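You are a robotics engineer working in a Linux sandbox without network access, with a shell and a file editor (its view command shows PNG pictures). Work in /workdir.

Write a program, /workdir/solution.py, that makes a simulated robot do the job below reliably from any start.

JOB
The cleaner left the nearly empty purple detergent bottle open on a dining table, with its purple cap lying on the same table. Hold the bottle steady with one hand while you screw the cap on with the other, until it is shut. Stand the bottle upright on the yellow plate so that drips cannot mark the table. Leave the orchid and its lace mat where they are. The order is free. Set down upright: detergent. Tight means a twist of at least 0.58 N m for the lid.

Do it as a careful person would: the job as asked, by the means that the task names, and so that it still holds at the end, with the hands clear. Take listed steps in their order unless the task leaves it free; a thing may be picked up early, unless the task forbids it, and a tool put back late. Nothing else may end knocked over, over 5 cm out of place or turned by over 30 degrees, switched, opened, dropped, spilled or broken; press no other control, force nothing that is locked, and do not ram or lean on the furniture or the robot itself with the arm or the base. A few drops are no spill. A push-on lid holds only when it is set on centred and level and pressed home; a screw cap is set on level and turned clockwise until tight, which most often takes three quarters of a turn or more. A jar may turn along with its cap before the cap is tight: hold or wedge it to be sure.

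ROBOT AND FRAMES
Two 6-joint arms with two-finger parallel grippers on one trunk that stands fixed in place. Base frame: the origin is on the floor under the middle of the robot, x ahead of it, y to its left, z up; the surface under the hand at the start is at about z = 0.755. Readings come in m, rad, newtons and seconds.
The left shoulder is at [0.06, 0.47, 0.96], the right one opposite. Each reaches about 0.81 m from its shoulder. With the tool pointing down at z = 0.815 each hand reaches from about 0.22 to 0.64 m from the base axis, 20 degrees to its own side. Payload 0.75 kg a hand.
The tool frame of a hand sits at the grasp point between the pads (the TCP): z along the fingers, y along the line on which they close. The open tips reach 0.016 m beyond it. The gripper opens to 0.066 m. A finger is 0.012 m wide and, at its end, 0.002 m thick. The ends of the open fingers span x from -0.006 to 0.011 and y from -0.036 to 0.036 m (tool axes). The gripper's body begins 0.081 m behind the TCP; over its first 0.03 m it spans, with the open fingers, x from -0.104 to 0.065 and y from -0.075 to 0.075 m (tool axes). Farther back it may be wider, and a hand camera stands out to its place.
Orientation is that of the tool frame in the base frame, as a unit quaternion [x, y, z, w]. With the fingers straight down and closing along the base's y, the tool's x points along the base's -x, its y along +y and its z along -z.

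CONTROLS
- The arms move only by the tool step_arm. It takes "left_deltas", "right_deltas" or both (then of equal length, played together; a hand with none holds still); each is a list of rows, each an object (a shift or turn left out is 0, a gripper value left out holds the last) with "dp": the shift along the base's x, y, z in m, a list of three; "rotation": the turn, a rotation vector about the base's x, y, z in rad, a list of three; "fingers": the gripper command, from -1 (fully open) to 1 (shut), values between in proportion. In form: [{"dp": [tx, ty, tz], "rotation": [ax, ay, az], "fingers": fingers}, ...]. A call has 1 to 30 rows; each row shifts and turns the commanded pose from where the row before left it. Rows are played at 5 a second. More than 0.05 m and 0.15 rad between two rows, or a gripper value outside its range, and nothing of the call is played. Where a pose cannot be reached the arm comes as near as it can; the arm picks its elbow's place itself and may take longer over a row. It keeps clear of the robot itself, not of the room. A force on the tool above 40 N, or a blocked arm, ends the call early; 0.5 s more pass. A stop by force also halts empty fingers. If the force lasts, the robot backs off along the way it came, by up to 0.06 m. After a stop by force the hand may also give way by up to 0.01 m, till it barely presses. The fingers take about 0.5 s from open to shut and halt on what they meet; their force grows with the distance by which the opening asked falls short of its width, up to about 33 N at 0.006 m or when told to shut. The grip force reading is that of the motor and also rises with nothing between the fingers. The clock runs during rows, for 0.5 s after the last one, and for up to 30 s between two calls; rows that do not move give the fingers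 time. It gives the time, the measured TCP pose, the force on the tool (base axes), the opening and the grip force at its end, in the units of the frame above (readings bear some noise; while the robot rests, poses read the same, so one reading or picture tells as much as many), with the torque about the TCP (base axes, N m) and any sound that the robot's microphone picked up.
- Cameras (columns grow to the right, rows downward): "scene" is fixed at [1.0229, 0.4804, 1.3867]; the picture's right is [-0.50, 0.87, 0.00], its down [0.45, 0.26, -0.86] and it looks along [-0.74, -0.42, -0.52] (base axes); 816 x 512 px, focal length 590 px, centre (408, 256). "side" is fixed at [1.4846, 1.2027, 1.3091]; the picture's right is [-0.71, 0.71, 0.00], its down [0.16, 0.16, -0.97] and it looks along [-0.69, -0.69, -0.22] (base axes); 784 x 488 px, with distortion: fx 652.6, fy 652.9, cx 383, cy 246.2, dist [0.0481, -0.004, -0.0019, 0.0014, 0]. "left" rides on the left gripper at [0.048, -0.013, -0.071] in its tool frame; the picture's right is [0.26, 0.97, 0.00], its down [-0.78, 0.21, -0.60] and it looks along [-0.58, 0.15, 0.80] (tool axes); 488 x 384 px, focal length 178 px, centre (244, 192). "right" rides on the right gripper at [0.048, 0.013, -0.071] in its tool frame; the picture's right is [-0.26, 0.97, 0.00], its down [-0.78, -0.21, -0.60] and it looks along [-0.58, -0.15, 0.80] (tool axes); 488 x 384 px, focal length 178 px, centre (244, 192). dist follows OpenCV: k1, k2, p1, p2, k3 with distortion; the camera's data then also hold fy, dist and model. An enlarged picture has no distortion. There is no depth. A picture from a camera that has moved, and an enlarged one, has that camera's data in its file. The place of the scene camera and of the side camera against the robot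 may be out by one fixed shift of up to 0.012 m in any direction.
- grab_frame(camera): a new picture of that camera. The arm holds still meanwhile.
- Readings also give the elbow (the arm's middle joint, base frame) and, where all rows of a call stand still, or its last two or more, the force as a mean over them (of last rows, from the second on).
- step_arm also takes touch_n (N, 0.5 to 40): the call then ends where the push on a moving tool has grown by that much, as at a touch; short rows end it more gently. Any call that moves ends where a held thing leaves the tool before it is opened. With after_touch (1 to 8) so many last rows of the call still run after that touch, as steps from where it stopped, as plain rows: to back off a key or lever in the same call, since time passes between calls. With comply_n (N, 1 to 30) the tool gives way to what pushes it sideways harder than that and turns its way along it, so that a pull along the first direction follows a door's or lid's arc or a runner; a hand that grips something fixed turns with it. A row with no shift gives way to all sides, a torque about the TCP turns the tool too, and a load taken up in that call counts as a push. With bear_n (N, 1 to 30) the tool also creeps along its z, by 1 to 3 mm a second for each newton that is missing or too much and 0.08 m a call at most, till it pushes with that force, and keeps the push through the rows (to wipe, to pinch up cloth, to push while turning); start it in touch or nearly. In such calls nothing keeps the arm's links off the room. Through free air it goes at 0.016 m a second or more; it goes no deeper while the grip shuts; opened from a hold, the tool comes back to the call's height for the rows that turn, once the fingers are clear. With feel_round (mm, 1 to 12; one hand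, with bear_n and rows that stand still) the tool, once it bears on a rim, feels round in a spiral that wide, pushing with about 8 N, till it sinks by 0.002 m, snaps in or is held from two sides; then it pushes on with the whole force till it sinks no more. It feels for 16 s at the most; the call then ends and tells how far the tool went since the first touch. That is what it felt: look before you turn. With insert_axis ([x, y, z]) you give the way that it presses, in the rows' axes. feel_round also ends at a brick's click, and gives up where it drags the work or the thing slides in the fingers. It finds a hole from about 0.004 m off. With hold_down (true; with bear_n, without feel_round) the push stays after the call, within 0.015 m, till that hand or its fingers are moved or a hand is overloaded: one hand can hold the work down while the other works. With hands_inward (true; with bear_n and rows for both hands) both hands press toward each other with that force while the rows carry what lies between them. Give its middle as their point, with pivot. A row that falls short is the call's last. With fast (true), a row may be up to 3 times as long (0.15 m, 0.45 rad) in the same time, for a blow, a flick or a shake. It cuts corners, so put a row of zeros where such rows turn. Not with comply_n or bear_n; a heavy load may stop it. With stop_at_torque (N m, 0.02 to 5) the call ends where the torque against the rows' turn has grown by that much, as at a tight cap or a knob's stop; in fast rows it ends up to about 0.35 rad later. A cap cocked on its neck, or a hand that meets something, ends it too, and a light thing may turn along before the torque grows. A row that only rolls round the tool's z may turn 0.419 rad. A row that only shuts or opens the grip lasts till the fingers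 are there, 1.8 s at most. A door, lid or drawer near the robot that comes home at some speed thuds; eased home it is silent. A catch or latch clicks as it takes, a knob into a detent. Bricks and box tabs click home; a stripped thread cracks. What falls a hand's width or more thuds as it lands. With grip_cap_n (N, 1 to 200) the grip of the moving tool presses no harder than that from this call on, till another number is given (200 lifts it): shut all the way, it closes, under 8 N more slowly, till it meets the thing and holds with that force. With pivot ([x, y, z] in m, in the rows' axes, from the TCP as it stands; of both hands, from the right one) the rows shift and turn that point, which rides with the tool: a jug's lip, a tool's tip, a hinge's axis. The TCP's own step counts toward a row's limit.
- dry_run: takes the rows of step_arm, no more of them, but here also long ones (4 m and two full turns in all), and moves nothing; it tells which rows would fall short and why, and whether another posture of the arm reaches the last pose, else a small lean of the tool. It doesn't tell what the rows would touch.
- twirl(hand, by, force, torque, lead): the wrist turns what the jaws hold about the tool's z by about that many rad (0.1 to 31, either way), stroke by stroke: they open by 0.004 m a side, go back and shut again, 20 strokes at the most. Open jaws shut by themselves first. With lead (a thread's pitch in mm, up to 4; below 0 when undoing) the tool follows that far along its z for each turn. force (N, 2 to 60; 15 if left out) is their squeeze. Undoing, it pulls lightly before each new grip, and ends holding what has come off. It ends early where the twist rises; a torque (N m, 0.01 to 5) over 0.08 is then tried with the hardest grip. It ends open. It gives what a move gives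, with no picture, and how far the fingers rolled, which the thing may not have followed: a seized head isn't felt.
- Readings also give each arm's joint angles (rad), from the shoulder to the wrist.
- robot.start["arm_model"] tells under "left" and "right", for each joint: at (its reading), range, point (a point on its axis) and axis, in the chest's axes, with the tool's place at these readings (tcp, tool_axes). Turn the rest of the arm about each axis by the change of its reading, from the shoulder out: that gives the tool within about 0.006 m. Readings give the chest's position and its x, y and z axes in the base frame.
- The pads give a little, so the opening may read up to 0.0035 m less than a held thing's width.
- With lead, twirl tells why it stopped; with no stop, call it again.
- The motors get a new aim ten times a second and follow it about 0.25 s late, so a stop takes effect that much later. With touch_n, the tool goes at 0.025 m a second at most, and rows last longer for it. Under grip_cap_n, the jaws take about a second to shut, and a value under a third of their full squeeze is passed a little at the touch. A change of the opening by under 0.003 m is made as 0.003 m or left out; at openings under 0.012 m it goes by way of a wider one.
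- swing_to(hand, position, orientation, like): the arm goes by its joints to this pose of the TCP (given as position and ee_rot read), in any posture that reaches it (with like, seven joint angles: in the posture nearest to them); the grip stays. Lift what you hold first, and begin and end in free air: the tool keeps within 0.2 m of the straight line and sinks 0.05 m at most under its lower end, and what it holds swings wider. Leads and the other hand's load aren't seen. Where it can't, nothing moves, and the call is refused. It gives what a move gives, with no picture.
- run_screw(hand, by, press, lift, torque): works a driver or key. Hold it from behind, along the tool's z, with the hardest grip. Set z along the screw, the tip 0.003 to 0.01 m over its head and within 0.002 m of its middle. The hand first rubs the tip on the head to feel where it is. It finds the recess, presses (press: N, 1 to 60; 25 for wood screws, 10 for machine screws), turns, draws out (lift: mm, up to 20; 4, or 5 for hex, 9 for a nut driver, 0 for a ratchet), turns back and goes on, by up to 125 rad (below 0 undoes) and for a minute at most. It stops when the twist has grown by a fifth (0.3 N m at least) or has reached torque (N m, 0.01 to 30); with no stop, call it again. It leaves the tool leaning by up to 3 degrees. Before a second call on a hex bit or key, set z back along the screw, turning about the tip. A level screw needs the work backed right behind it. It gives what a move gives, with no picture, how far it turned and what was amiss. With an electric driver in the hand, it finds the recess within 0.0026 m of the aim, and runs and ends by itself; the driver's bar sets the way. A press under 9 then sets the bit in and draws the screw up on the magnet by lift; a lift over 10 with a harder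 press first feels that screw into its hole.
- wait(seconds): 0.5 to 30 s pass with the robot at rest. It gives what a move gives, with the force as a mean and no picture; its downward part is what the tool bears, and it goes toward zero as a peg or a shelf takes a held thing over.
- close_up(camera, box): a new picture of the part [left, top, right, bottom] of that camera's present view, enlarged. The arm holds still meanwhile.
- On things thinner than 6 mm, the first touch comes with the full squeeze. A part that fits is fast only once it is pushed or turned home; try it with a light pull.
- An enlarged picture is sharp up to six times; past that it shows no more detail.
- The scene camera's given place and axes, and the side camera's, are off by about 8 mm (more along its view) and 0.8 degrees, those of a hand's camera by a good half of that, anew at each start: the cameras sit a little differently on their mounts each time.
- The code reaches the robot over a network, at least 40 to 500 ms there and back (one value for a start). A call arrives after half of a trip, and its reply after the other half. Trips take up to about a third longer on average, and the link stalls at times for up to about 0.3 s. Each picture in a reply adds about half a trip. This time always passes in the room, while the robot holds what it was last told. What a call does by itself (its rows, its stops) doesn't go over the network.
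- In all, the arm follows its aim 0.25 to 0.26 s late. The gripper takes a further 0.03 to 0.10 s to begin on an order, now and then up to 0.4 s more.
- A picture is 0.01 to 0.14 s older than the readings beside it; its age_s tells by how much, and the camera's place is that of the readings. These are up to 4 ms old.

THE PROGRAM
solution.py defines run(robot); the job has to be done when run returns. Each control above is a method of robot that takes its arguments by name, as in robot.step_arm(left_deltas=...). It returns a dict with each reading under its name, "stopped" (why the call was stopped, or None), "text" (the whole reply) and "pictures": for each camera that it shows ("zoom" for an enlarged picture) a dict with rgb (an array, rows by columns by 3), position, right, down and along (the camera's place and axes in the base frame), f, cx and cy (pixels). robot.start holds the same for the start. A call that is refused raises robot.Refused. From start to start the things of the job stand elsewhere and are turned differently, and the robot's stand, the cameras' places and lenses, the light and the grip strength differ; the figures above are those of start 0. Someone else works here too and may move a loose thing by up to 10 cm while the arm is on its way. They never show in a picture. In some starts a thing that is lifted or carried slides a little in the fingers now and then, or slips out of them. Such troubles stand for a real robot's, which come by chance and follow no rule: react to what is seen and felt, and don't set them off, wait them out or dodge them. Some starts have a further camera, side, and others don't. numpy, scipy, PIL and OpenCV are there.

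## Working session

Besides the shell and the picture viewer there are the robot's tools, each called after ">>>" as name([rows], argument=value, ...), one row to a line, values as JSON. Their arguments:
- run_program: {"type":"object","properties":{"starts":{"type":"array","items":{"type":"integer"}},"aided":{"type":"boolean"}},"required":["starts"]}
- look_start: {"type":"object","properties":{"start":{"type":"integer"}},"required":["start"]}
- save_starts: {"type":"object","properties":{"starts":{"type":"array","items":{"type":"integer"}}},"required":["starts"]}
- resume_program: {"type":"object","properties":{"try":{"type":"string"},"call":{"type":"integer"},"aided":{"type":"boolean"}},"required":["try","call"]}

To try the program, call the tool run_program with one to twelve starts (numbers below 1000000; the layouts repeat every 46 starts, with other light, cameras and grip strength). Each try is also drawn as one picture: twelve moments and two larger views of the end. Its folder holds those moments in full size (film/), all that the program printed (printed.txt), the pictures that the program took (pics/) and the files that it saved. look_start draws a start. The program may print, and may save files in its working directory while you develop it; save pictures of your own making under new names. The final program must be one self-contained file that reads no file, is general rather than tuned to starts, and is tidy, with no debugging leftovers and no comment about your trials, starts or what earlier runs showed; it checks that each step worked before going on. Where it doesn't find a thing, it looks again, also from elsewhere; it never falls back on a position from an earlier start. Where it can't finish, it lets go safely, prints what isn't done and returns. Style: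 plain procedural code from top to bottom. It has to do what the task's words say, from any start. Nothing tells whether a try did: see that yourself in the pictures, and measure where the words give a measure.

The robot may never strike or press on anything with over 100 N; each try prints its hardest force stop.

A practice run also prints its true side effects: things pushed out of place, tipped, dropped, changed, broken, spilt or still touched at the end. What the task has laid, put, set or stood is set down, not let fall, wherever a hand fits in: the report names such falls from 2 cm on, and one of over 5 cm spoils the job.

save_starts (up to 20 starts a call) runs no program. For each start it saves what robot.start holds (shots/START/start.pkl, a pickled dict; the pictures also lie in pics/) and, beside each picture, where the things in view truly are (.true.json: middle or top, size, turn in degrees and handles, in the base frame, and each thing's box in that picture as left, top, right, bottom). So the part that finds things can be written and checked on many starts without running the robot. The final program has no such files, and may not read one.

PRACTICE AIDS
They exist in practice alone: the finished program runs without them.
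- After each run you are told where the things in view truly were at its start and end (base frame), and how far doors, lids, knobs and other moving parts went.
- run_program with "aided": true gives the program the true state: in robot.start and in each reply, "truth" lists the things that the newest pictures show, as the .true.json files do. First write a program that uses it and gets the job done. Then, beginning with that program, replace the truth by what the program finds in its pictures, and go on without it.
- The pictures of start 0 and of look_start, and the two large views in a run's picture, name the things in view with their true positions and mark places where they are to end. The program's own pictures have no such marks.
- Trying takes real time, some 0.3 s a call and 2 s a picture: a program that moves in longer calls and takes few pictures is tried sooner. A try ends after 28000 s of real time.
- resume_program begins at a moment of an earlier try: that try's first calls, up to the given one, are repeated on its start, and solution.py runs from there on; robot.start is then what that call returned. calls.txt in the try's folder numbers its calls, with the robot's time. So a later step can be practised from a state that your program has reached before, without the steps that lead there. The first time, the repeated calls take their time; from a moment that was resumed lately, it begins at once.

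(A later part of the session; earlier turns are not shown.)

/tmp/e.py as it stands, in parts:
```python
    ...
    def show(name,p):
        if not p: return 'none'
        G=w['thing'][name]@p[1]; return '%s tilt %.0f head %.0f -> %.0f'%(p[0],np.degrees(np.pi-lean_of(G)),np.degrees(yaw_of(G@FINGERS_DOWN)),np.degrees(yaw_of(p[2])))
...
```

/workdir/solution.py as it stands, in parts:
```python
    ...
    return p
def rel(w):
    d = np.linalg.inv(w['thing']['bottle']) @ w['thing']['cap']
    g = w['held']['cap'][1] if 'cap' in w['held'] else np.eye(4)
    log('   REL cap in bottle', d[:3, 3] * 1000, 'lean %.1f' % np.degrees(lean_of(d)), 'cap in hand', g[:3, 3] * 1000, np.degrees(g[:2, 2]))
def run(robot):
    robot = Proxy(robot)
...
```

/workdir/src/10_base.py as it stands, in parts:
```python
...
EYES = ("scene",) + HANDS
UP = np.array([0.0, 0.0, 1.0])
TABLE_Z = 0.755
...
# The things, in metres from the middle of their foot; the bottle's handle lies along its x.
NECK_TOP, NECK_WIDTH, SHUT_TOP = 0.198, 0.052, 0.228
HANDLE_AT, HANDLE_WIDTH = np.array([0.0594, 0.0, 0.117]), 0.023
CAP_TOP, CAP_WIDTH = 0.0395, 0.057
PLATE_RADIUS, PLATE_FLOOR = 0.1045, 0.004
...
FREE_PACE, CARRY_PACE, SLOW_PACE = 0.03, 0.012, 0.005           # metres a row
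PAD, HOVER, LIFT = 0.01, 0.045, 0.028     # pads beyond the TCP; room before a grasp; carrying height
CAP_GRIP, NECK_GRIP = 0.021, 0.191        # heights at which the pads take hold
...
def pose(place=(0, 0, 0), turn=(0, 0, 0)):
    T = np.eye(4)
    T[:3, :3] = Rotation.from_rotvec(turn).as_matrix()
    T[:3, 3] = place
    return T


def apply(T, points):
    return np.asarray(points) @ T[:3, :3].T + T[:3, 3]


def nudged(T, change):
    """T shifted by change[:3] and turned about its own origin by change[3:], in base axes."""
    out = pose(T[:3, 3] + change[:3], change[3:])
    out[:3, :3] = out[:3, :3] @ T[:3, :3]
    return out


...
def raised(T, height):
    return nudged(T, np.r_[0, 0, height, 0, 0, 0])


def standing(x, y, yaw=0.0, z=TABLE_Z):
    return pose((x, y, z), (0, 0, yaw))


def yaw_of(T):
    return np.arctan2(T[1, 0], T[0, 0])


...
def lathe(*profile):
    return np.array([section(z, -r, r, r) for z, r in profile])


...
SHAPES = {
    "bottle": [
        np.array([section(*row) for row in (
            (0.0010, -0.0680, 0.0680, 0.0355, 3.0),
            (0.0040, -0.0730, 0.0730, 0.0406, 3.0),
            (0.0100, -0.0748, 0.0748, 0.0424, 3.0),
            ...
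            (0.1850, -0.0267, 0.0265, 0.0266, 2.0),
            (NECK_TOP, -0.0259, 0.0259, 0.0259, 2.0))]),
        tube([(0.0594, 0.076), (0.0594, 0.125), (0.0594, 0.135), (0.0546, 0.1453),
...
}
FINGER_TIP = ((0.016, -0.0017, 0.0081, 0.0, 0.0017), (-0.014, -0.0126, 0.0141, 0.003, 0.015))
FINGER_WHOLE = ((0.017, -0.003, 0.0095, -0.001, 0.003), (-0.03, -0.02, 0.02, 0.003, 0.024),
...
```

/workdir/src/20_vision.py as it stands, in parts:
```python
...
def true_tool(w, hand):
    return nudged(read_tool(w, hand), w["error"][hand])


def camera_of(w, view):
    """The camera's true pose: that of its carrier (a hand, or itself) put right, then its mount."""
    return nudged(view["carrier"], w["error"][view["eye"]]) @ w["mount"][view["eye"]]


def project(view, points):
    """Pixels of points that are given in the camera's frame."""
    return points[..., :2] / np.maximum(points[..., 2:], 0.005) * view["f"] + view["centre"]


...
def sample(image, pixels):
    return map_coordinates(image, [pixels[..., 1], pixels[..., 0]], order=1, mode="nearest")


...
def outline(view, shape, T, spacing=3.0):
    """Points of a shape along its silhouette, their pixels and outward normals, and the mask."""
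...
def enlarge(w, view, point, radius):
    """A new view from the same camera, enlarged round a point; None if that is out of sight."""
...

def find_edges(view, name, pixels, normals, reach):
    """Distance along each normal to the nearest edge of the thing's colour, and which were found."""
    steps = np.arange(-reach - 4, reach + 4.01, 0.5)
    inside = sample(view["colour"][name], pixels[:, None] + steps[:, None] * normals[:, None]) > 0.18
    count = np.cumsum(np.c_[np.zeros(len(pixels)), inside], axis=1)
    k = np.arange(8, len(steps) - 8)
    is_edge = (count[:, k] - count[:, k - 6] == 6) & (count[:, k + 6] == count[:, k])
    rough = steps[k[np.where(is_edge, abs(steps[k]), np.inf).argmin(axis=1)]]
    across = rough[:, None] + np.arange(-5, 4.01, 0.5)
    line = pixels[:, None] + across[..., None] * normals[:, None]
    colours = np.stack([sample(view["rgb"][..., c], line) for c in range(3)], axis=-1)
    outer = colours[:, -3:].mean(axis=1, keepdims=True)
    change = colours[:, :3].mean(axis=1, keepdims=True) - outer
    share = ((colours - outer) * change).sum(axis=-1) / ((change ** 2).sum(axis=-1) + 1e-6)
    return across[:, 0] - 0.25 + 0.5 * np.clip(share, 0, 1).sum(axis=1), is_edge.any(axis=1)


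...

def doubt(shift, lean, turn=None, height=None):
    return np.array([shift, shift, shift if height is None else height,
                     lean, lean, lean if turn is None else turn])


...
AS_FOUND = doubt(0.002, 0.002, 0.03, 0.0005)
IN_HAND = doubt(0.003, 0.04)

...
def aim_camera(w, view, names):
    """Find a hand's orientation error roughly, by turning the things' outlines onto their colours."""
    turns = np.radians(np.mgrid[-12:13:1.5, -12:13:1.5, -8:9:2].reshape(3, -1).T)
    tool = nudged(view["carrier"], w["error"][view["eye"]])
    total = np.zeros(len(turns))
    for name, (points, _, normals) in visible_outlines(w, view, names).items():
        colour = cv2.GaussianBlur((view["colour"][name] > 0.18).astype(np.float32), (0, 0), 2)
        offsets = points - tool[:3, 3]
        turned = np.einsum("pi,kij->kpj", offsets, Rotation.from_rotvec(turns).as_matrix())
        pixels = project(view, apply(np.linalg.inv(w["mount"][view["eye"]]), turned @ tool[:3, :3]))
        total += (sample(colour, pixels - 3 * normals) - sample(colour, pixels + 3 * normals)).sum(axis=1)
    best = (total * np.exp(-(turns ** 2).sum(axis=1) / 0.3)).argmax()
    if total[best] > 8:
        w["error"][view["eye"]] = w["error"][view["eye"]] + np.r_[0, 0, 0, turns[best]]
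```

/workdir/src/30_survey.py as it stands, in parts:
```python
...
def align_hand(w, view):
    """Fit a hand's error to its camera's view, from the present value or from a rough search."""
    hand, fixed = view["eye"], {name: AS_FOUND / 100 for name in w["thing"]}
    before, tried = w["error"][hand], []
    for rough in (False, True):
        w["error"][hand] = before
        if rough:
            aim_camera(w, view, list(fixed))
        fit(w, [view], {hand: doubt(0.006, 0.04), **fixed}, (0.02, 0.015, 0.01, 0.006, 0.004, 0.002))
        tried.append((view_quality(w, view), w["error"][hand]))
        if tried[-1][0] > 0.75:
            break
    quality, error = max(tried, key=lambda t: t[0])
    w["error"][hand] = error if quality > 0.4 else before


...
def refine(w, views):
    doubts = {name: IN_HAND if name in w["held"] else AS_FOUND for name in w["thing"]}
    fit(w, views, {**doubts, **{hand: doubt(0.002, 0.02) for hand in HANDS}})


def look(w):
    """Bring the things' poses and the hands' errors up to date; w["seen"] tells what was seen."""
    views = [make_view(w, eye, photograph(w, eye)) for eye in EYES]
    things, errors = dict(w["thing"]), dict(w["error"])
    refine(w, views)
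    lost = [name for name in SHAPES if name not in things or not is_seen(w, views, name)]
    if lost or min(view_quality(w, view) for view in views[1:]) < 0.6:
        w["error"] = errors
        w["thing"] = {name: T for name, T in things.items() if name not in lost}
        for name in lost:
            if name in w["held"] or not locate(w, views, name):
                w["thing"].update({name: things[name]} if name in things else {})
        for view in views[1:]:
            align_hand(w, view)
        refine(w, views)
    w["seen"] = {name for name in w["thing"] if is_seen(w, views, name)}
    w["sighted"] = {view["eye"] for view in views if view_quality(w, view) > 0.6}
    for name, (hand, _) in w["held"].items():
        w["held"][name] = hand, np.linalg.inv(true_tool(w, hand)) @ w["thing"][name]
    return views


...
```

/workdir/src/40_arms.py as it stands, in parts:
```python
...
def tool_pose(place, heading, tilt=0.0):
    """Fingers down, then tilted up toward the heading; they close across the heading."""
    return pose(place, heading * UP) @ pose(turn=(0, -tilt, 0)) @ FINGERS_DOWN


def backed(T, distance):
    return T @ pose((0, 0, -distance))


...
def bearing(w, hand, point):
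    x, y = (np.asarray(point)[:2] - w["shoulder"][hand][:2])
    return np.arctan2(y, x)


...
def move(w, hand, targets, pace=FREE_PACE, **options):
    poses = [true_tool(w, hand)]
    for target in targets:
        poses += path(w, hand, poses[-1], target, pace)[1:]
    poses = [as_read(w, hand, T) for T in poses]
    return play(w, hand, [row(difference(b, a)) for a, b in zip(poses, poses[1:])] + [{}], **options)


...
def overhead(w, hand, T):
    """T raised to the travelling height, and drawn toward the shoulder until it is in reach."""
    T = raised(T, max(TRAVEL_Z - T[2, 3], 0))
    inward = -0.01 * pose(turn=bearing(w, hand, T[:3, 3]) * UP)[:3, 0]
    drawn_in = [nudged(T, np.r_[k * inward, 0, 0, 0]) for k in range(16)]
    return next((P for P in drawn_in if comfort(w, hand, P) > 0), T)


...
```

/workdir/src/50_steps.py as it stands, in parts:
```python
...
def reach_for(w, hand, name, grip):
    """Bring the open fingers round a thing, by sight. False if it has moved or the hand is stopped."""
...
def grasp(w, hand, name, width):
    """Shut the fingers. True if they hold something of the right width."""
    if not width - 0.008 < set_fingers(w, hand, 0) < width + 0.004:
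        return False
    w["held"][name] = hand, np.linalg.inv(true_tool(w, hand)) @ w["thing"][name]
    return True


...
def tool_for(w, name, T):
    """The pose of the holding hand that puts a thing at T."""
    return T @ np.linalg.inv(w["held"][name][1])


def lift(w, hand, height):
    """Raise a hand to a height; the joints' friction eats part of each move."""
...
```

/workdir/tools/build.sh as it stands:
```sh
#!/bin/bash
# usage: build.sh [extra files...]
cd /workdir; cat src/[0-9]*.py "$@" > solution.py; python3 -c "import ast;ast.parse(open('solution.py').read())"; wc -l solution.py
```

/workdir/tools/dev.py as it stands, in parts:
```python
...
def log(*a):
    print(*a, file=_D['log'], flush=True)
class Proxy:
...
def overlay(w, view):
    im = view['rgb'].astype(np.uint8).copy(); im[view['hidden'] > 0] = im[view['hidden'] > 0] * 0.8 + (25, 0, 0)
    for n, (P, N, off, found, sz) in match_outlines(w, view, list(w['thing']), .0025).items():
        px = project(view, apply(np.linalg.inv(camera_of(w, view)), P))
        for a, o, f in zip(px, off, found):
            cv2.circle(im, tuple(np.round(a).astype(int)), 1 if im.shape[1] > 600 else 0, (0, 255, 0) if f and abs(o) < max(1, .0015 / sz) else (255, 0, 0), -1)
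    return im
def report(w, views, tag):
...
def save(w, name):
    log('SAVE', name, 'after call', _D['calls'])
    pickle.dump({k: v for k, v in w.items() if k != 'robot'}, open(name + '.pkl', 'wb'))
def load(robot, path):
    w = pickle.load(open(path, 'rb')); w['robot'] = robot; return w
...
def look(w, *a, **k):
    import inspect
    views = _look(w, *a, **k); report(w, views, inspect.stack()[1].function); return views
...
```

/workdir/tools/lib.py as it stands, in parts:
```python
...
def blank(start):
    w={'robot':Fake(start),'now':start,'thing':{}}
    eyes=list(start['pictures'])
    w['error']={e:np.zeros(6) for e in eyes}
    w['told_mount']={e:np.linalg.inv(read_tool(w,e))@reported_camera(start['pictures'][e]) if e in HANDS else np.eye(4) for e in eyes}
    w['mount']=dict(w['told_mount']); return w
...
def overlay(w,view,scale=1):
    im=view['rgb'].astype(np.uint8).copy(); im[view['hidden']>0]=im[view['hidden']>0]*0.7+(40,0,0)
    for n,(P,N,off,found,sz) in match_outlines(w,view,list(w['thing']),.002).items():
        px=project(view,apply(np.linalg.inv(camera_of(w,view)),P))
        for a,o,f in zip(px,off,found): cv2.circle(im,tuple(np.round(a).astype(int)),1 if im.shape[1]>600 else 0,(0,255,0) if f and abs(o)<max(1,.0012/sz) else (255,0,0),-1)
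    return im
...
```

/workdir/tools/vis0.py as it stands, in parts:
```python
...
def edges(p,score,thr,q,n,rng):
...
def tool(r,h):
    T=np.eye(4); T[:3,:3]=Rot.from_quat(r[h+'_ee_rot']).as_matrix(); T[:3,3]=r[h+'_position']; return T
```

```bash
cd /workdir; cut -c1-600 runs/008_start0/dev.txt | grep -v '^      plate'
```

```text
3.00 times; it has an f, cx and cy of its own
   #1 step_arm left 10 [0 0 0] {'bear_n': 10, 'feel_round': 5}  t 179.5 p [ 376.6   90.7 1009.9] F [ 2.3  2.  12. ] M [-0.53, -0.13, -0.05] w 0.0568 32.8 
      TEXT left joints allow a turn about the tool's z of: [2.967, -2.967] | the left tool went since the first touch: [0.001, -0.0029, -0.001] | stops so far: 2, the hardest at 40 N
clock: 179.5
left_position: [0.3766, 0.0907, 1.0099]
left_ee_rot: [0.413, 0.908, -0.015, 0.06]
left_wrist_force: [2.3, 2.0, 12.0]
left_mean force: [1.73, -1.74, 13.98]
left_torque: [-0.53, -0.13, -0.05]
left_width: 0.0568
left_grip_force: 32.8
left_joint angles: [0.887, 0.393, 0.0, 1.197, -0.026, 1.429, 0.033]
left_elbow: [0.1679, 0.338, 1.214]
right_position: [0.3492, 0.0312, 0.86]
right_ee_rot: [0.579, -0.573, -0.371, -0.446]
right_wrist_force: [-0.8, -1.7, 1.0]
right_mean force: [0.03, -0.33, -0.12]
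right_torque: [-0.25, 0.1, -0.12]
right_width: 0.0232
right_grip_force: 33.3
right_joint angles: [0.853, 0.656, 0.0, 1.82, 2.19, 0.752, -2.677]
right_elbow: [0.2109, -0.2959, 1.1612]
left joints allow a turn about the tool's z of: [2.967, -2.967]
the left tool went since the first touch: [0.001, -0.0029, -0.001]
chest position: [-0.0001, -0.0002, 0.96]
chest axes: [[1.0, 0.0, 0.0002], [0.0, 1.0, 0.0001], [-0.0002, -0.0001, 1.0]]
stops so far: 2, the hardest at 40 N
LOOK 1 run seen ['bottle', 'cap', 'plate'] sighted ['left', 'right', 'scene'] held ['bottle', 'cap'] ('s', ['139:0.81', '288:0.96', '29:0.55']) ('l', ['332:0.93', '164:1.00', '112:0.75']) ('r', ['90:0.99', '20:0.80', '0:0.00'])
     err ('l', array([ 0.4,  3.9,  1.5, -1.8,  0.7,  0.3])) ('r', array([14.3,  1.5, 17.3,  4.8,  3.7, -2.1]))
      bottle [371.   93.1 755.8] yaw -96 lean 0.9 | true [371.  93. 869.] off [0.8 1.7 0.8] yaw -96.0 tilt 0 [0.755, 0.983]
      cap [381.5  90.1 980.5] yaw 2 lean 7.9 | true [ 377.   90. 1002.] off [ 4.5  2.9 -1.7] yaw -139.0 tilt 2 [0.981, 1.024]
   REL cap in bottle [  5.2   9.6 224.6] lean 7.2 cap in hand [-2.   0.7 31.5] [-1.8  4.7]
   #5 step_arm left 10 [0 0 0] {'bear_n': 10, 'feel_round': 5}  t 192.6 p [376.6  84.6 999.9] F [ 11.  -14.8  10.7] M [0.44, 0.28, -0.03] w 0.0568 33.2 STOP stopped in row 10 (left hand): it sank and bears again, or is held from two sides; the commanded pose is now the measured one
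      TEXT left joints allow a turn about the tool's z of: [2.967, -2.967] | the left tool went since the first touch: [0.0009, -0.0057, -0.01] | stops so far: 2, the hardest at 40 N | stopped in row 10 (left hand): it sank and bears again, or is held from two sides; the commanded pose is now the measured one
clock: 192.6
left_position: [0.3766, 0.0846, 0.9999]
left_ee_rot: [0.419, 0.907, -0.008, 0.046]
left_wrist_force: [11.0, -14.8, 10.7]
left_mean force: [0.12, 1.14, 14.52]
left_torque: [0.44, 0.28, -0.03]
left_width: 0.0568
left_grip_force: 33.2
left_joint angles: [0.894, 0.438, 0.0, 1.157, -0.026, 1.457, 0.03]
left_elbow: [0.1739, 0.329, 1.2058]
right_position: [0.3483, 0.0317, 0.8602]
right_ee_rot: [0.579, -0.573, -0.371, -0.446]
right_wrist_force: [3.9, 1.3, -1.1]
right_mean force: [-0.31, -0.49, 0.1]
right_torque: [0.32, 0.14, 0.34]
right_width: 0.0232
right_grip_force: 32.8
right_joint angles: [0.855, 0.656, 0.0, 1.82, 2.192, 0.754, -2.677]
right_elbow: [0.2109, -0.2959, 1.1612]
left joints allow a turn about the tool's z of: [2.967, -2.967]
the left tool went since the first touch: [0.0009, -0.0057, -0.01]
chest position: [0.0, -0.0001, 0.96]
chest axes: [[1.0, 0.0, 0.0], [0.0, 1.0, 0.0], [0.0, 0.0, 1.0]]
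stops so far: 2, the hardest at 40 N
stopped in row 10 (left hand): it sank and bears again, or is held from two sides; the commanded pose is now the measured one
LOOK 2 run seen ['bottle', 'plate'] sighted ['left', 'right', 'scene'] held ['bottle', 'cap'] ('s', ['137:0.83', '283:0.95', '25:0.12']) ('l', ['240:0.97', '153:0.99', '113:0.41']) ('r', ['91:1.00', '19:0.79', '0:0.00'])
     err ('l', array([ 3.1,  3.3,  5.1, -1.7,  1.6,  0.4])) ('r', array([15.1,  2. , 18.9,  4.8,  4.1, -2.3]))
      bottle [371.3  94.2 757.4] yaw -96 lean 0.8 | true [370.  94. 869.] off [1.8 1.7 2.4] yaw -96.0 tilt 1 [0.754, 0.984]
      cap [376.9  86.9 968.2] yaw 1 lean 4.9 | true [379.  82. 993.] off [-1.9  6.6 -4.9] yaw -139.0 tilt 35 [0.96, 1.027]
   REL cap in bottle [  9.4   5.8 210.8] lean 4.2 cap in hand [ 4.6 -2.2 36.5] [-2.2  2.8]
   #9 step_arm left 10 [0 0 0] {'bear_n': 10, 'feel_round': 5}  t 211.5 p [374.8  83.1 995.9] F [ 15.3 -19.3  18.1] M [0.3, -0.1, 0.06] w 0.0566 32.7 
      TEXT left joints allow a turn about the tool's z of: [2.967, -2.967] | the left tool went since the first touch: [-0.0023, -0.001, -0.0038] | stops so far: 2, the hardest at 40 N
clock: 211.5
left_position: [0.3748, 0.0831, 0.9959]
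left_ee_rot: [0.417, 0.906, -0.026, 0.074]
left_wrist_force: [15.3, -19.3, 18.1]
left_mean force: [2.05, -2.52, 14.11]
left_torque: [0.3, -0.1, 0.06]
left_width: 0.0566
left_grip_force: 32.7
left_joint angles: [0.895, 0.389, 0.0, 1.253, -0.021, 1.346, 0.035]
left_elbow: [0.1659, 0.3379, 1.2151]
right_position: [0.3446, 0.0343, 0.8612]
right_ee_rot: [0.585, -0.565, -0.371, -0.449]
right_wrist_force: [-2.0, 1.1, 0.1]
right_mean force: [0.57, 0.16, -0.29]
right_torque: [-0.32, -0.26, -0.16]
right_width: 0.0232
right_grip_force: 33.2
right_joint angles: [0.862, 0.656, 0.0, 1.819, 2.194, 0.757, -2.695]
right_elbow: [0.21, -0.2951, 1.1611]
left joints allow a turn about the tool's z of: [2.967, -2.967]
the left tool went since the first touch: [-0.0023, -0.001, -0.0038]
chest position: [-0.0001, -0.0003, 0.96]
chest axes: [[1.0, 0.0, 0.0002], [0.0, 1.0, 0.0002], [-0.0002, -0.0002, 1.0]]
stops so far: 2, the hardest at 40 N
LOOK 3 run seen ['bottle', 'cap', 'plate'] sighted ['left', 'right', 'scene'] held ['bottle', 'cap'] ('s', ['140:0.80', '288:0.96', '22:0.23']) ('l', ['230:0.97', '123:1.00', '106:0.68']) ('r', ['97:0.96', '26:0.73', '0:0.00'])
     err ('l', array([ 3.1,  3.1,  3.5, -1.4,  1.6,  0.2])) ('r', array([15.4,  1.8, 18.5,  5. ,  4.3, -2.3]))
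      bottle [370.7  96.2 758. ] yaw -97 lean 1.7 | true [366.  96. 870.] off [1.9 2.2 1.9] yaw -95.0 tilt 2 [0.754, 0.986]
      cap [375.   85.  971.8] yaw 1 lean 7.8 | true [377.  81. 990.] off [-2.6  6.7  1.6] yaw -141.0 tilt 47 [0.954, 1.026]
   REL cap in bottle [ 13.7  11.3 213.5] lean 6.6 cap in hand [ 5.3 -2.3 27.2] [-2.1  2.3]
SAVE seated after call 12
```

```bash
cd /workdir; grep -n "LOOK\|bottle \[" runs/006_start2/dev.txt | cut -c1-200 | tail -12;  grep -n "LOOK\|bottle \[" runs/006_start9/dev.txt | cut -c1-200 | tail -8; python3 - <<'E'
p='/workdir/src/20_vision.py'; s=open(p).read()
a=s.index('def find_edges'); b=s.index('def doubt(')
s=s[:a]+'''def find_edges(view, part, pixels, normals, reach):
    """Distance along each normal to the nearest edge of a part, and where there is one."""
    steps = np.arange(-reach - 4, reach + 4.01, 0.5)
    line = pixels[:, None] + steps[:, None] * normals[:, None]
    if part == "mouth":                         # dark inside, light outside
        shade = np.log(sample(view["rgb"][..., 2], line) + 15)
        low, high = shade.min(axis=1, keepdims=True), shade.max(axis=1, keepdims=True)
        inside = (shade < (low + high) / 2) & (high - low > 0.5)
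    else:
        inside = sample(view["colour"][part], line) > 0.18
    count = np.cumsum(np.c_[np.zeros(len(pixels)), inside], axis=1)
    k = np.arange(8, len(steps) - 8)
    is_edge = (count[:, k] - count[:, k - 6] == 6) & (count[:, k + 6] == count[:, k])
    rough = steps[k[np.where(is_edge, abs(steps[k]), np.inf).argmin(axis=1)]]
    across = rough[:, None] + np.arange(-5, 4.01, 0.5)
    line = pixels[:, None] + across[..., None] * normals[:, None]
    colours = np.stack([sample(view["rgb"][..., c], line) for c in range(3)], axis=-1)
    outer = colours[:, -3:].mean(axis=1, keepdims=True)
    change = colours[:, :3].mean(axis=1, keepdims=True) - outer
    share = ((colours - outer) * change).sum(axis=-1) / ((change ** 2).sum(axis=-1) + 1e-6)
    return across[:, 0] - 0.25 + 0.5 * np.clip(share, 0, 1).sum(axis=1), is_edge.any(axis=1)


def visible_outlines(w, view, names):
    """Yields thing, part, points (in the thing's frame), pixels and normals of what can show."""
    to_camera = np.linalg.inv(camera_of(w, view))
    drawn = {n: outline(view, SHAPES[n], to_camera @ T) for n, T in w["thing"].items()}
    for name in names:
        blocked = view["hidden"].copy()
        for other in drawn:
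            if other not in (name, "plate"):
                blocked |= drawn[other][3]
        parts = {name: drawn[name]}
        eye = np.linalg.inv(to_camera @ w["thing"][name])[:3, 3]
        if name == "bottle" and eye[2] > MOUTH_Z + 0.3 * np.linalg.norm(eye[:2]):
            parts["mouth"] = outline(view, MOUTH, to_camera @ w["thing"][name])
        for part, (points, pixels, normals, _) in parts.items():
            keep = (sample(blocked, pixels + 3 * normals) == 0) & (sample(blocked, pixels - 2 * normals) == 0)
            if part == "bottle":                # the white label makes no purple edge
                keep &= (points[:, 2] > 0.072) | (abs(points[:, 0]) > 0.062)
            if part == "mouth":                 # only its near lip stands out
                keep &= points[:, :2] @ eye[:2] > 0.005 * np.linalg.norm(eye[:2])
            if keep.sum() >= 10:
                yield name, part, points[keep], pixels[keep], normals[keep]


def match_outlines(w, view, names, reach):
    """Yields thing, points, normals, how far off the edges lie, where there are any, and pixel size."""
    to_camera = np.linalg.inv(camera_of(w, view))
    for name, part, points, pixels, normals in visible_outlines(w, view, names):
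        size = apply(to_camera @ w["thing"][name], points)[:, 2].mean() / view["f"]
        off, found = find_edges(view, part, pixels, normals, np.clip(reach / size, 2.5, 60))
        found &= sample(view["hidden"], pixels + (off[:, None] + 2) * normals) == 0
        yield name, points, normals, off, found, size


def agreement(w, view, name, tolerance=0.0015):
    """How many points of a thing's outline are in view, and the share that lies on an edge."""
    hits = [found & (abs(off) < max(1.0, tolerance / size))
            for *_, off, found, size in match_outlines(w, view, [name], tolerance + 0.001)]
    hits = np.concatenate(hits + [[]])
    return len(hits), hits.sum() / max(len(hits), 1)


def fit(w, views, doubts, reaches=(0.012, 0.008, 0.005, 0.003, 0.002, 0.0015), afresh=False):
    """Refine the poses of things and the errors of cameras so that the outlines fit the views.

    doubts gives, for each thing and each camera that may change, six standard deviations about
    the present value (afresh: about no error); a held thing also moves with its hand. reaches
    tells how far from the outlines each round looks for edges.
    """
    names = [n for n in doubts if n in SHAPES]
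    slot = {key: slice(6 * k, 6 * k + 6) for k, key in enumerate(doubts)}
    things = dict(w["thing"])
    errors = {eye: error * (not afresh) for eye, error in w["error"].items()}
    stiffness = np.concatenate([doubts[key] for key in doubts]) ** -2.0
    change = np.concatenate([np.zeros(6) if key in SHAPES else w["error"][key] - errors[key]
                             for key in doubts])
    for reach in reaches:
        normal, pull = np.diag(stiffness), -stiffness * change
        for view in views:
            camera = camera_of(w, view)
            for name, points, normals, off, found, size in match_outlines(w, view, names, reach):
                rough = np.where((name == "bottle") & (points[:, 2] < NECK_FOOT), 0.001, 0.00025)
                noise = np.hypot(0.5, rough / size)
                weight = (1 + (off / np.maximum(noise, 0.4 * reach / size)) ** 2) ** -2 / noise ** 2
                weight *= found * min(0.3, 40 / len(off))
                points = apply(w["thing"][name], points)
                seen = apply(np.linalg.inv(camera), points)
                slope = np.c_[normals, -(normals * seen[:, :2]).sum(axis=1) / seen[:, 2]]
                slope = (slope * view["f"] / seen[:, 2:]) @ camera[:3, :3].T
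                movers = [(name, 1, w["thing"][name]),
                          (view["eye"], -1, nudged(view["carrier"], w["error"][view["eye"]]))]
                if name in w["held"]:
                    movers.append((w["held"][name][0], 1, true_tool(w, w["held"][name][0])))
                rows = np.zeros((len(off), len(change)))
                for key, sign, T in movers:
                    if key in slot:
                        rows[:, slot[key]] += sign * np.c_[slope, np.cross(points - T[:3, 3], slope)]
                normal += rows.T @ (weight[:, None] * rows)
                pull += rows.T @ (weight * off)
        change += np.linalg.solve(normal, pull)
        w["error"] = {eye: errors[eye] + change[slot[eye]] if eye in slot else w["error"][eye] for eye in EYES}
        things.update({name: true_tool(w, hand) @ grip for name, (hand, grip) in w["held"].items()})
        w["thing"] = {n: nudged(T, change[slot[n]]) if n in slot else T for n, T in things.items()}
    for name, (hand, _) in w["held"].items():
        w["held"][name] = hand, np.linalg.inv(true_tool(w, hand)) @ w["thing"][name]


'''+s[b:]
s=s.replace('''    for name, (points, _, normals) in visible_outlines(w, view, names).items():
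        colour = cv2.GaussianBlur((view["colour"][name] > 0.18).astype(np.float32), (0, 0), 2)
        offsets = points - tool[:3, 3]
''','''    for name, part, points, _, normals in visible_outlines(w, view, names):
        if part != name:
            continue
        colour = cv2.GaussianBlur((view["colour"][name] > 0.18).astype(np.float32), (0, 0), 2)
        offsets = apply(w["thing"][name], points) - tool[:3, 3]
''').replace("IN_HAND = doubt(0.003, 0.04)","IN_HAND = doubt(0.0007, 0.01)")
open(p,'w').write(s)
p='/workdir/src/10_base.py'; s=open(p).read()
s=s.replace("NECK_TOP, NECK_WIDTH, SHUT_TOP = 0.198, 0.052, 0.228","NECK_FOOT, MOUTH_Z, NECK_TOP, NECK_WIDTH = 0.184, 0.198, 0.228, 0.052").replace("(NECK_TOP, -0.0259","(MOUTH_Z, -0.0259")
s=s.replace("FINGER_TIP =","MOUTH = [lathe((MOUTH_Z - 0.0001, 0.0259), (MOUTH_Z, 0.0259))]\nFINGER_TIP =")
open(p,'w').write(s)
p='/workdir/src/30_survey.py'; s=open(p).read()
s=s.replace('''    for name, (hand, _) in w["held"].items():
        w["held"][name] = hand, np.linalg.inv(true_tool(w, hand)) @ w["thing"][name]
''','').replace('''    things, errors = dict(w["thing"]), dict(w["error"])
''','''    things, errors, held = dict(w["thing"]), dict(w["error"]), dict(w["held"])
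''').replace('''        w["error"] = errors
''','''        w["error"], w["held"] = errors, held
''').replace("doubt(0.002, 0.02) for hand","doubt(0.003, 0.015) for hand")
s=s.replace("aim_camera(w, view, list(fixed))","aim_camera(w, view, [name for name in fixed if name not in w[\"held\"]])")
open(p,'w').write(s)
p='/workdir/tools/dev.py'; s=open(p).read()
s=s.replace('''    for n, (P, N, off, found, sz) in match_outlines(w, view, list(w['thing']), .0025).items():
        px = project(view, apply(np.linalg.inv(camera_of(w, view)), P))''','''    for n, P, N, off, found, sz in match_outlines(w, view, list(w['thing']), .0025):
        px = project(view, apply(np.linalg.inv(camera_of(w, view)) @ w['thing'][n], P))''')
s+='''def rel(w):
    d = np.linalg.inv(w['thing']['bottle']) @ w['thing']['cap']; R = w['thing']['bottle'][:3, :3]
    g = w['held']['cap'][1] if 'cap' in w['held'] else np.eye(4)
    log('   REL cap on neck', R @ (d[:3, 3] - (0, 0, NECK_TOP)) * 1000, 'lean', np.degrees(R @ (d[:3, 2] - UP))[:2], 'cap in hand', g[:3, 3] * 1000, np.degrees(g[:2, 2]), 'tool lean', np.degrees(-true_tool(w, 'left')[:2, 2]))
'''
open(p,'w').write(s)
p='/workdir/tools/lib.py'; s=open(p).read()
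s=s.replace('''    for n,(P,N,off,found,sz) in match_outlines(w,view,list(w['thing']),.002).items():
        px=project(view,apply(np.linalg.inv(camera_of(w,view)),P))''','''    for n,P,N,off,found,sz in match_outlines(w,view,list(w['thing']),.002):
        px=project(view,apply(np.linalg.inv(camera_of(w,view))@w['thing'][n],P))''').replace("'thing':{}}","'thing':{},'held':{}}")
open(p,'w').write(s)
E
python3 /tmp/a.py | cut -c1-150
cat > /tmp/exp.py <<'E'
def close(w):
    views = look(w)
    neck = apply(w['thing']['bottle'], (0, 0, NECK_TOP + .005))
    z = enlarge(w, views[0], neck, .06)
    views = [z] + views[1:]
    fit(w, views, {'bottle': AS_FOUND, 'plate': AS_FOUND, 'cap': IN_HAND, 'left': doubt(.002, .01), 'right': doubt(.003, .015)}, (.003, .002, .001, .0007))
    rel(w); report(w, views, 'zoom')
def run(robot):
    robot = Proxy(robot)
    w = load(robot, '/workdir/runs/006_start%d/held.pkl' % S); w['held'] = {}
    c = w['thing']['cap']; w['thing']['cap'] = standing(*c[:2, 3], 0, TABLE_Z + PLATE_FLOOR)
    b = w['thing']['bottle']; w['thing']['bottle'] = standing(*b[:2, 3], yaw_of(b))
    look(w)
    B = w['thing']['bottle']; c = w['thing']['cap']
    head = bearing(w, 'left', B[:3, 3])
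    grip = np.linalg.inv(c) @ backed(tool_pose(apply(c, (0, 0, CAP_GRIP)), head), PAD)
    log('reach', reach_for(w, 'left', 'cap', grip), grasp(w, 'left', 'cap', CAP_WIDTH))
    lift(w, 'left', true_tool(w, 'left')[2, 3] + LIFT); look(w); rel(w)
    def over(h, side=0):
        B = w['thing']['bottle']
        T = B @ pose((0, 0, NECK_TOP + h), (0, 0, yaw_of(w['thing']['cap']) - yaw_of(B)))
        return tool_for(w, 'cap', nudged(T, np.r_[-np.sin(head) * side, np.cos(head) * side, 0, 0, 0, 0]))
    t = true_tool(w, 'left'); top = over(.02, .01)
    move(w, 'left', [overhead(w, 'left', raised(t, top[2, 3] - t[2, 3])), top], CARRY_PACE)
    close(w)
    for h, side in ((.022, .007), (.016, .005), (.011, .003), (.007, .0015), (.004, .0005), (.002, 0)):
        move(w, 'left', [over(h, side)], SLOW_PACE); rel(w)
        if h in (.011, .002): close(w)
    save(w, 'over')
    move(w, 'left', [over(-.012)], .002, touch_n=6); rel(w); close(w)
    save(w, 'in')
S = 0
E
tools/build.sh tools/dev.py /tmp/exp.py
```

```text
135:LOOK 16 carry seen ['bottle', 'cap', 'plate'] sighted ['left', 'right', 'scene'] held [] ('s', ['210:1.00', '83:0.70', '161:0.57']) ('l', ['64:0.97', '0:0.00', '189:0.91']) ('r', ['38:0.92', '0:0.
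139:      bottle [406.3 118.9 761.6] yaw -97 lean 0.5 | true [406. 125. 869.] off [ 1.1 -5.5  6.6] yaw -98.0 tilt 0 [0.755, 0.983]
141:LOOK 17 run seen ['bottle', 'cap', 'plate'] sighted ['left', 'right', 'scene'] held [] ('s', ['211:1.00', '83:0.70', '169:0.56']) ('l', ['182:0.99', '98:0.71', '170:0.17']) ('r', ['40:0.88', '0:0.
145:      bottle [406.2 119.5 761.3] yaw -97 lean 0.5 | true [406. 125. 869.] off [ 1.  -4.9  6.3] yaw -98.0 tilt 0 [0.755, 0.983]
149:LOOK 18 reach_for seen ['bottle', 'cap', 'plate'] sighted ['left', 'right', 'scene'] held [] ('s', ['208:1.00', '83:0.70', '117:0.44']) ('l', ['177:0.75', '99:0.73', '163:0.68']) ('r', ['57:0.56',
153:      bottle [406.6 119.1 761. ] yaw -96 lean 0.5 | true [406. 125. 869.] off [ 1.3 -5.4  6. ] yaw -98.0 tilt 0 [0.755, 0.983]
156:LOOK 19 reach_for seen ['bottle', 'cap', 'plate'] sighted ['left', 'right', 'scene'] held [] ('s', ['208:1.00', '83:0.70', '111:0.44']) ('l', ['177:0.77', '99:0.73', '158:0.72']) ('r', ['65:0.52',
160:      bottle [406.8 118.2 760.6] yaw -96 lean 0.5 | true [406. 125. 869.] off [ 1.6 -6.3  5.6] yaw -98.0 tilt 0 [0.755, 0.983]
165:LOOK 20 run seen ['bottle', 'cap', 'plate'] sighted ['left', 'right', 'scene'] held [] ('s', ['207:1.00', '83:0.70', '103:0.61']) ('l', ['178:0.74', '98:0.72', '142:0.70']) ('r', ['37:0.65', '0:0.
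169:      bottle [406.8 117.3 760.2] yaw -97 lean 0.5 | true [406. 125. 869.] off [ 1.6 -7.2  5.2] yaw -98.0 tilt 0 [0.755, 0.983]
172:LOOK 21 run seen ['bottle', 'cap', 'plate'] sighted ['left', 'right', 'scene'] held ['bottle'] ('s', ['208:1.00', '83:0.70', '101:0.75']) ('l', ['175:0.75', '99:0.72', '140:0.71']) ('r', ['36:0.67
176:      bottle [407.7 117.4 758.7] yaw -98 lean 0.4 | true [406. 125. 869.] off [ 1.5 -6.7  3.7] yaw -98.0 tilt 0 [0.755, 0.983]
120:LOOK 15 reach_for seen ['bottle', 'cap', 'plate'] sighted ['left', 'right', 'scene'] held [] ('s', ['201:0.83', '99:0.75', '306:1.00']) ('l', ['150:0.83', '80:0.96', '149:1.00']) ('r', ['97:0.78',
122:      bottle [379.9 116.8 756.5] yaw -94 lean 0.8 | true [372. 118. 869.] off [6.9 0.1 1.5] yaw -94.0 tilt 0 [0.755, 0.983]
127:LOOK 16 reach_for seen ['bottle', 'cap', 'plate'] sighted ['left', 'right', 'scene'] held [] ('s', ['200:0.81', '99:0.75', '307:1.00']) ('l', ['149:0.79', '82:0.96', '150:1.00']) ('r', ['138:0.85'
129:      bottle [380.  116.7 756.5] yaw -95 lean 0.8 | true [372. 118. 869.] off [ 6.9 -0.1  1.5] yaw -94.0 tilt 0 [0.755, 0.983]
136:LOOK 17 run seen ['bottle', 'cap', 'plate'] sighted ['left', 'right', 'scene'] held [] ('s', ['180:0.78', '99:0.75', '309:1.00']) ('l', ['139:0.74', '83:0.96', '148:1.00']) ('r', ['147:0.84', '0:0
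138:      bottle [379.8 116.6 756.4] yaw -95 lean 0.8 | true [372. 118. 869.] off [ 6.8 -0.1  1.4] yaw -94.0 tilt 0 [0.755, 0.983]
143:LOOK 18 run seen ['bottle', 'cap', 'plate'] sighted ['left', 'right', 'scene'] held ['bottle'] ('s', ['174:0.84', '100:0.75', '309:1.00']) ('l', ['126:0.79', '84:0.96', '149:1.00']) ('r', ['76:0.9
145:      bottle [379.7 117.8 756.7] yaw -94 lean 0.2 | true [372. 118. 869.] off [ 7.4 -0.5  1.7] yaw -93.0 tilt 0 [0.755, 0.983]
0 0.92 0.93 [1.3 6.5] [1.  4.1] [2.  4.1] yaw 1 [[0.69, 0.93, 0.92], [0.85, 0.93, 1.0], [0.93, 0.0, 1.0]] [ 1.9  4.6  0.3 -1.2  1.   0.2] [ 0.8 -4.4  
1 0.92 0.88 [-2.4  0. ] [-1.9 -1.5] [-1.  -0.7] yaw -0 [[0.83, 0.94, 0.88], [0.84, 0.91, 0.99], [1.0, 0.0, 0.0]] [-0.1  0.1 -0.8  0.2 -1.7 -2.9] [ 0.2
2 0.91 0.94 [-0.4  1.7] [0.2 2.3] [2.3 1. ] yaw 0 [[0.87, 0.96, 1.0], [0.0, 0.96, 1.0], [0.92, 0.0, 1.0]] [-1.3 -0.3 -0.2 -3.2  1.3  1.7] [-0.1  2.2 -
3 0.92 0.80 [ 1.3 -2.9] [-0.8 -2.8] [-1.2 -3.5] yaw 1 [[0.66, 0.84, 1.0], [0.85, 0.85, 1.0], [0.0, 0.0, 0.0]] [ 1.7 -1.2 -1.6  2.  -1.1 -0.4] [0. 0. 0
4 0.91 0.94 [-2.1 -5.3] [-2.1 -5. ] [-0.7 -5.5] yaw -0 [[0.9, 0.88, 1.0], [0.57, 0.67, 1.0], [0.77, 0.0, 1.0]] [ 2.1 -2.8 -1.2  1.8 -4.2 -2.5] [-1.3  
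5 0.89 0.95 [ 2.9 -1.3] [-0.5 -0.9] [-2.2 -1. ] yaw 1 [[0.84, 0.96, 1.0], [0.0, 0.91, 1.0], [0.84, 0.0, 1.0]] [-0.2  0.7 -0.9  0.2  2.6  2.8] [ 1.  -2
6 0.76 0.96 [ 1.9 -0.6] [1.5 0.2] [ 2.8 -0.8] yaw -0 [[0.89, 0.84, 0.97], [0.87, 0.0, 1.0], [0.73, 0.0, 1.0]] [ 1.1 -1.6 -3.  -2.8  1.6  4.7] [-0.9  0
7 0.89 0.96 [ 0.1 -5.2] [-2.8 -4.3] [-4.8 -5.6] yaw 0 [[0.85, 0.96, 1.0], [0.95, 0.86, 0.97], [0.93, 0.0, 0.0]] [ 1.3  0.1  0.5  1.7 -1.6  0.9] [-1.5 
8 0.93 0.87 [4.  1.2] [3.9 0.6] [4.1 0.5] yaw -0 [[0.73, 0.97, 1.0], [0.88, 0.89, 1.0], [0.83, 0.0, 0.0]] [ 2.2  0.7  0.7 -1.8  1.8 -1.6] [ 0.  -0.2 -
9 0.96 0.94 [ 6.9 -0.8] [ 7.1 -1.4] [ 6.5 -0.5] yaw -0 [[0.82, 0.94, 1.0], [0.76, 0.84, 1.0], [0.94, 0.0, 1.0]] [ 1.9 -2.6  1.1 -4.5 -0.  -0.5] [ 0.4 
10 0.88 0.95 [-1.3 -1.7] [-1.3 -2.7] [-0.1 -3.4] yaw -1 [[0.81, 0.96, 0.97], [0.72, 0.0, 1.0], [0.87, 0.0, 1.0]] [-2.3 -1.4  1.8 -4.4  3.2  0. ] [ 0.4
11 0.80 0.96 [-3.6 -1. ] [-2.7 -1.1] yaw -2 [[0.62, 0.95, 1.0], [0.89, 0.89, 1.0], [0.88, 0.0, 0.0]] [ 0.9  0.4  0.9  0.3 -1.5  1.4] [-1.7  0.9  1.4 -
12 0.87 0.97 [-4.7  1.3] [-6.8 -0.8] [-6.9  0.1] yaw -0 [[0.79, 0.96, 1.0], [0.96, 0.95, 1.0], [0.96, 0.0, 1.0]] [ 1.4  1.4 -2.7  4.4 -1.4  1.1] [-2. 
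13 0.93 0.92 [ 2.4 -0.5] [0.3 1. ] [-1.   1.4] yaw -174 [[0.71, 0.96, 0.88], [0.28, 0.62, 0.99], [0.69, 0.0, 0.0]] [ 1.7  0.2 -0.2 -1.1  1.1  2.7] [-1
14 0.93 0.92 [-0.9 -4.2] [-0.2 -5.6] [-0.  -4.6] yaw -1 [[0.86, 0.93, 1.0], [0.82, 0.86, 0.99], [0.89, 0.0, 1.0]] [-1.9 -3.   0.7 -2.9  1.1  0.4] [ 2.
15 0.81 0.94 [-1.6  4.6] [-3.5  4.9] [-3.7  3.5] yaw 2 [[0.93, 0.96, 1.0], [0.83, 0.94, 1.0], [0.66, 0.0, 0.99]] [-1.  -0.3  0.4 -1.  -1.1  2.8] [ 0.9
16 0.94 0.92 [-2.7  2.4] [-0.7  1.3] [1.8 0.5] yaw -0 [[0.87, 0.95, 1.0], [0.72, 0.8, 0.98], [0.79, 0.0, 1.0]] [ 1.8  1.7 -0.3  1.3 -0.9 -5. ] [-0.1 -
17 0.93 0.97 [ 0.2 -2.6] [-0.3 -2.1] [ 0.6 -2.9] yaw 1 [[0.93, 0.97, 0.87], [0.91, 0.0, 1.0], [0.86, 0.0, 1.0]] [ 2.   0.8 -0.5  1.9  0.1 -2. ] [ 0.7 
18 0.92 0.94 [-1.2 -3.2] [-1.3 -2.6] [-0. -3.] yaw -0 [[0.95, 0.97, 1.0], [0.35, 0.94, 1.0], [0.94, 0.0, 1.0]] [-1.6 -0.3  0.5 -1.9  1.4 -2.6] [-0.6  
19 0.94 0.89 [ 1.  -2.9] [-1.6 -4. ] [-1.7 -4.4] yaw -4 [[0.76, 0.94, 1.0], [0.0, 0.46, 0.98], [0.0, 0.0, 0.0]] [ 0.2  1.2 -0.4  0.3  3.8 -0.1] [0. 0.
986 solution.py
```

>>> resume_program(try="006_start0", call=105, aided=true)

```text
start 0: the program ran to its end; ended at 160 s after 47 calls; force stops 0; side effects: laundry soap/cap is still touched; laundry soap is still touched; picture: runs/009_start0/film.png
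truly, at the start (base frame, m): laundry detergent middle [0.461, -0.048, 0.869], turned 32.0 degrees; waffle plate middle [0.481, 0.269, 0.762], turned -135.0 degrees; lid middle [0.516, 0.092, 0.775], turned -135.0 degrees
truly, at the end (base frame, m): laundry detergent middle [0.373, 0.092, 0.869], turned -96.0 degrees; waffle plate middle [0.478, 0.27, 0.762], turned -135.0 degrees; lid middle [0.373, 0.09, 1.003], turned -140.0 degrees; artificial orchid middle [0.725, -0.023, 0.913], turned -105.0 degrees; plastic lace doily middle [0.735, 0.014, 0.755], turned -115.0 degrees
```

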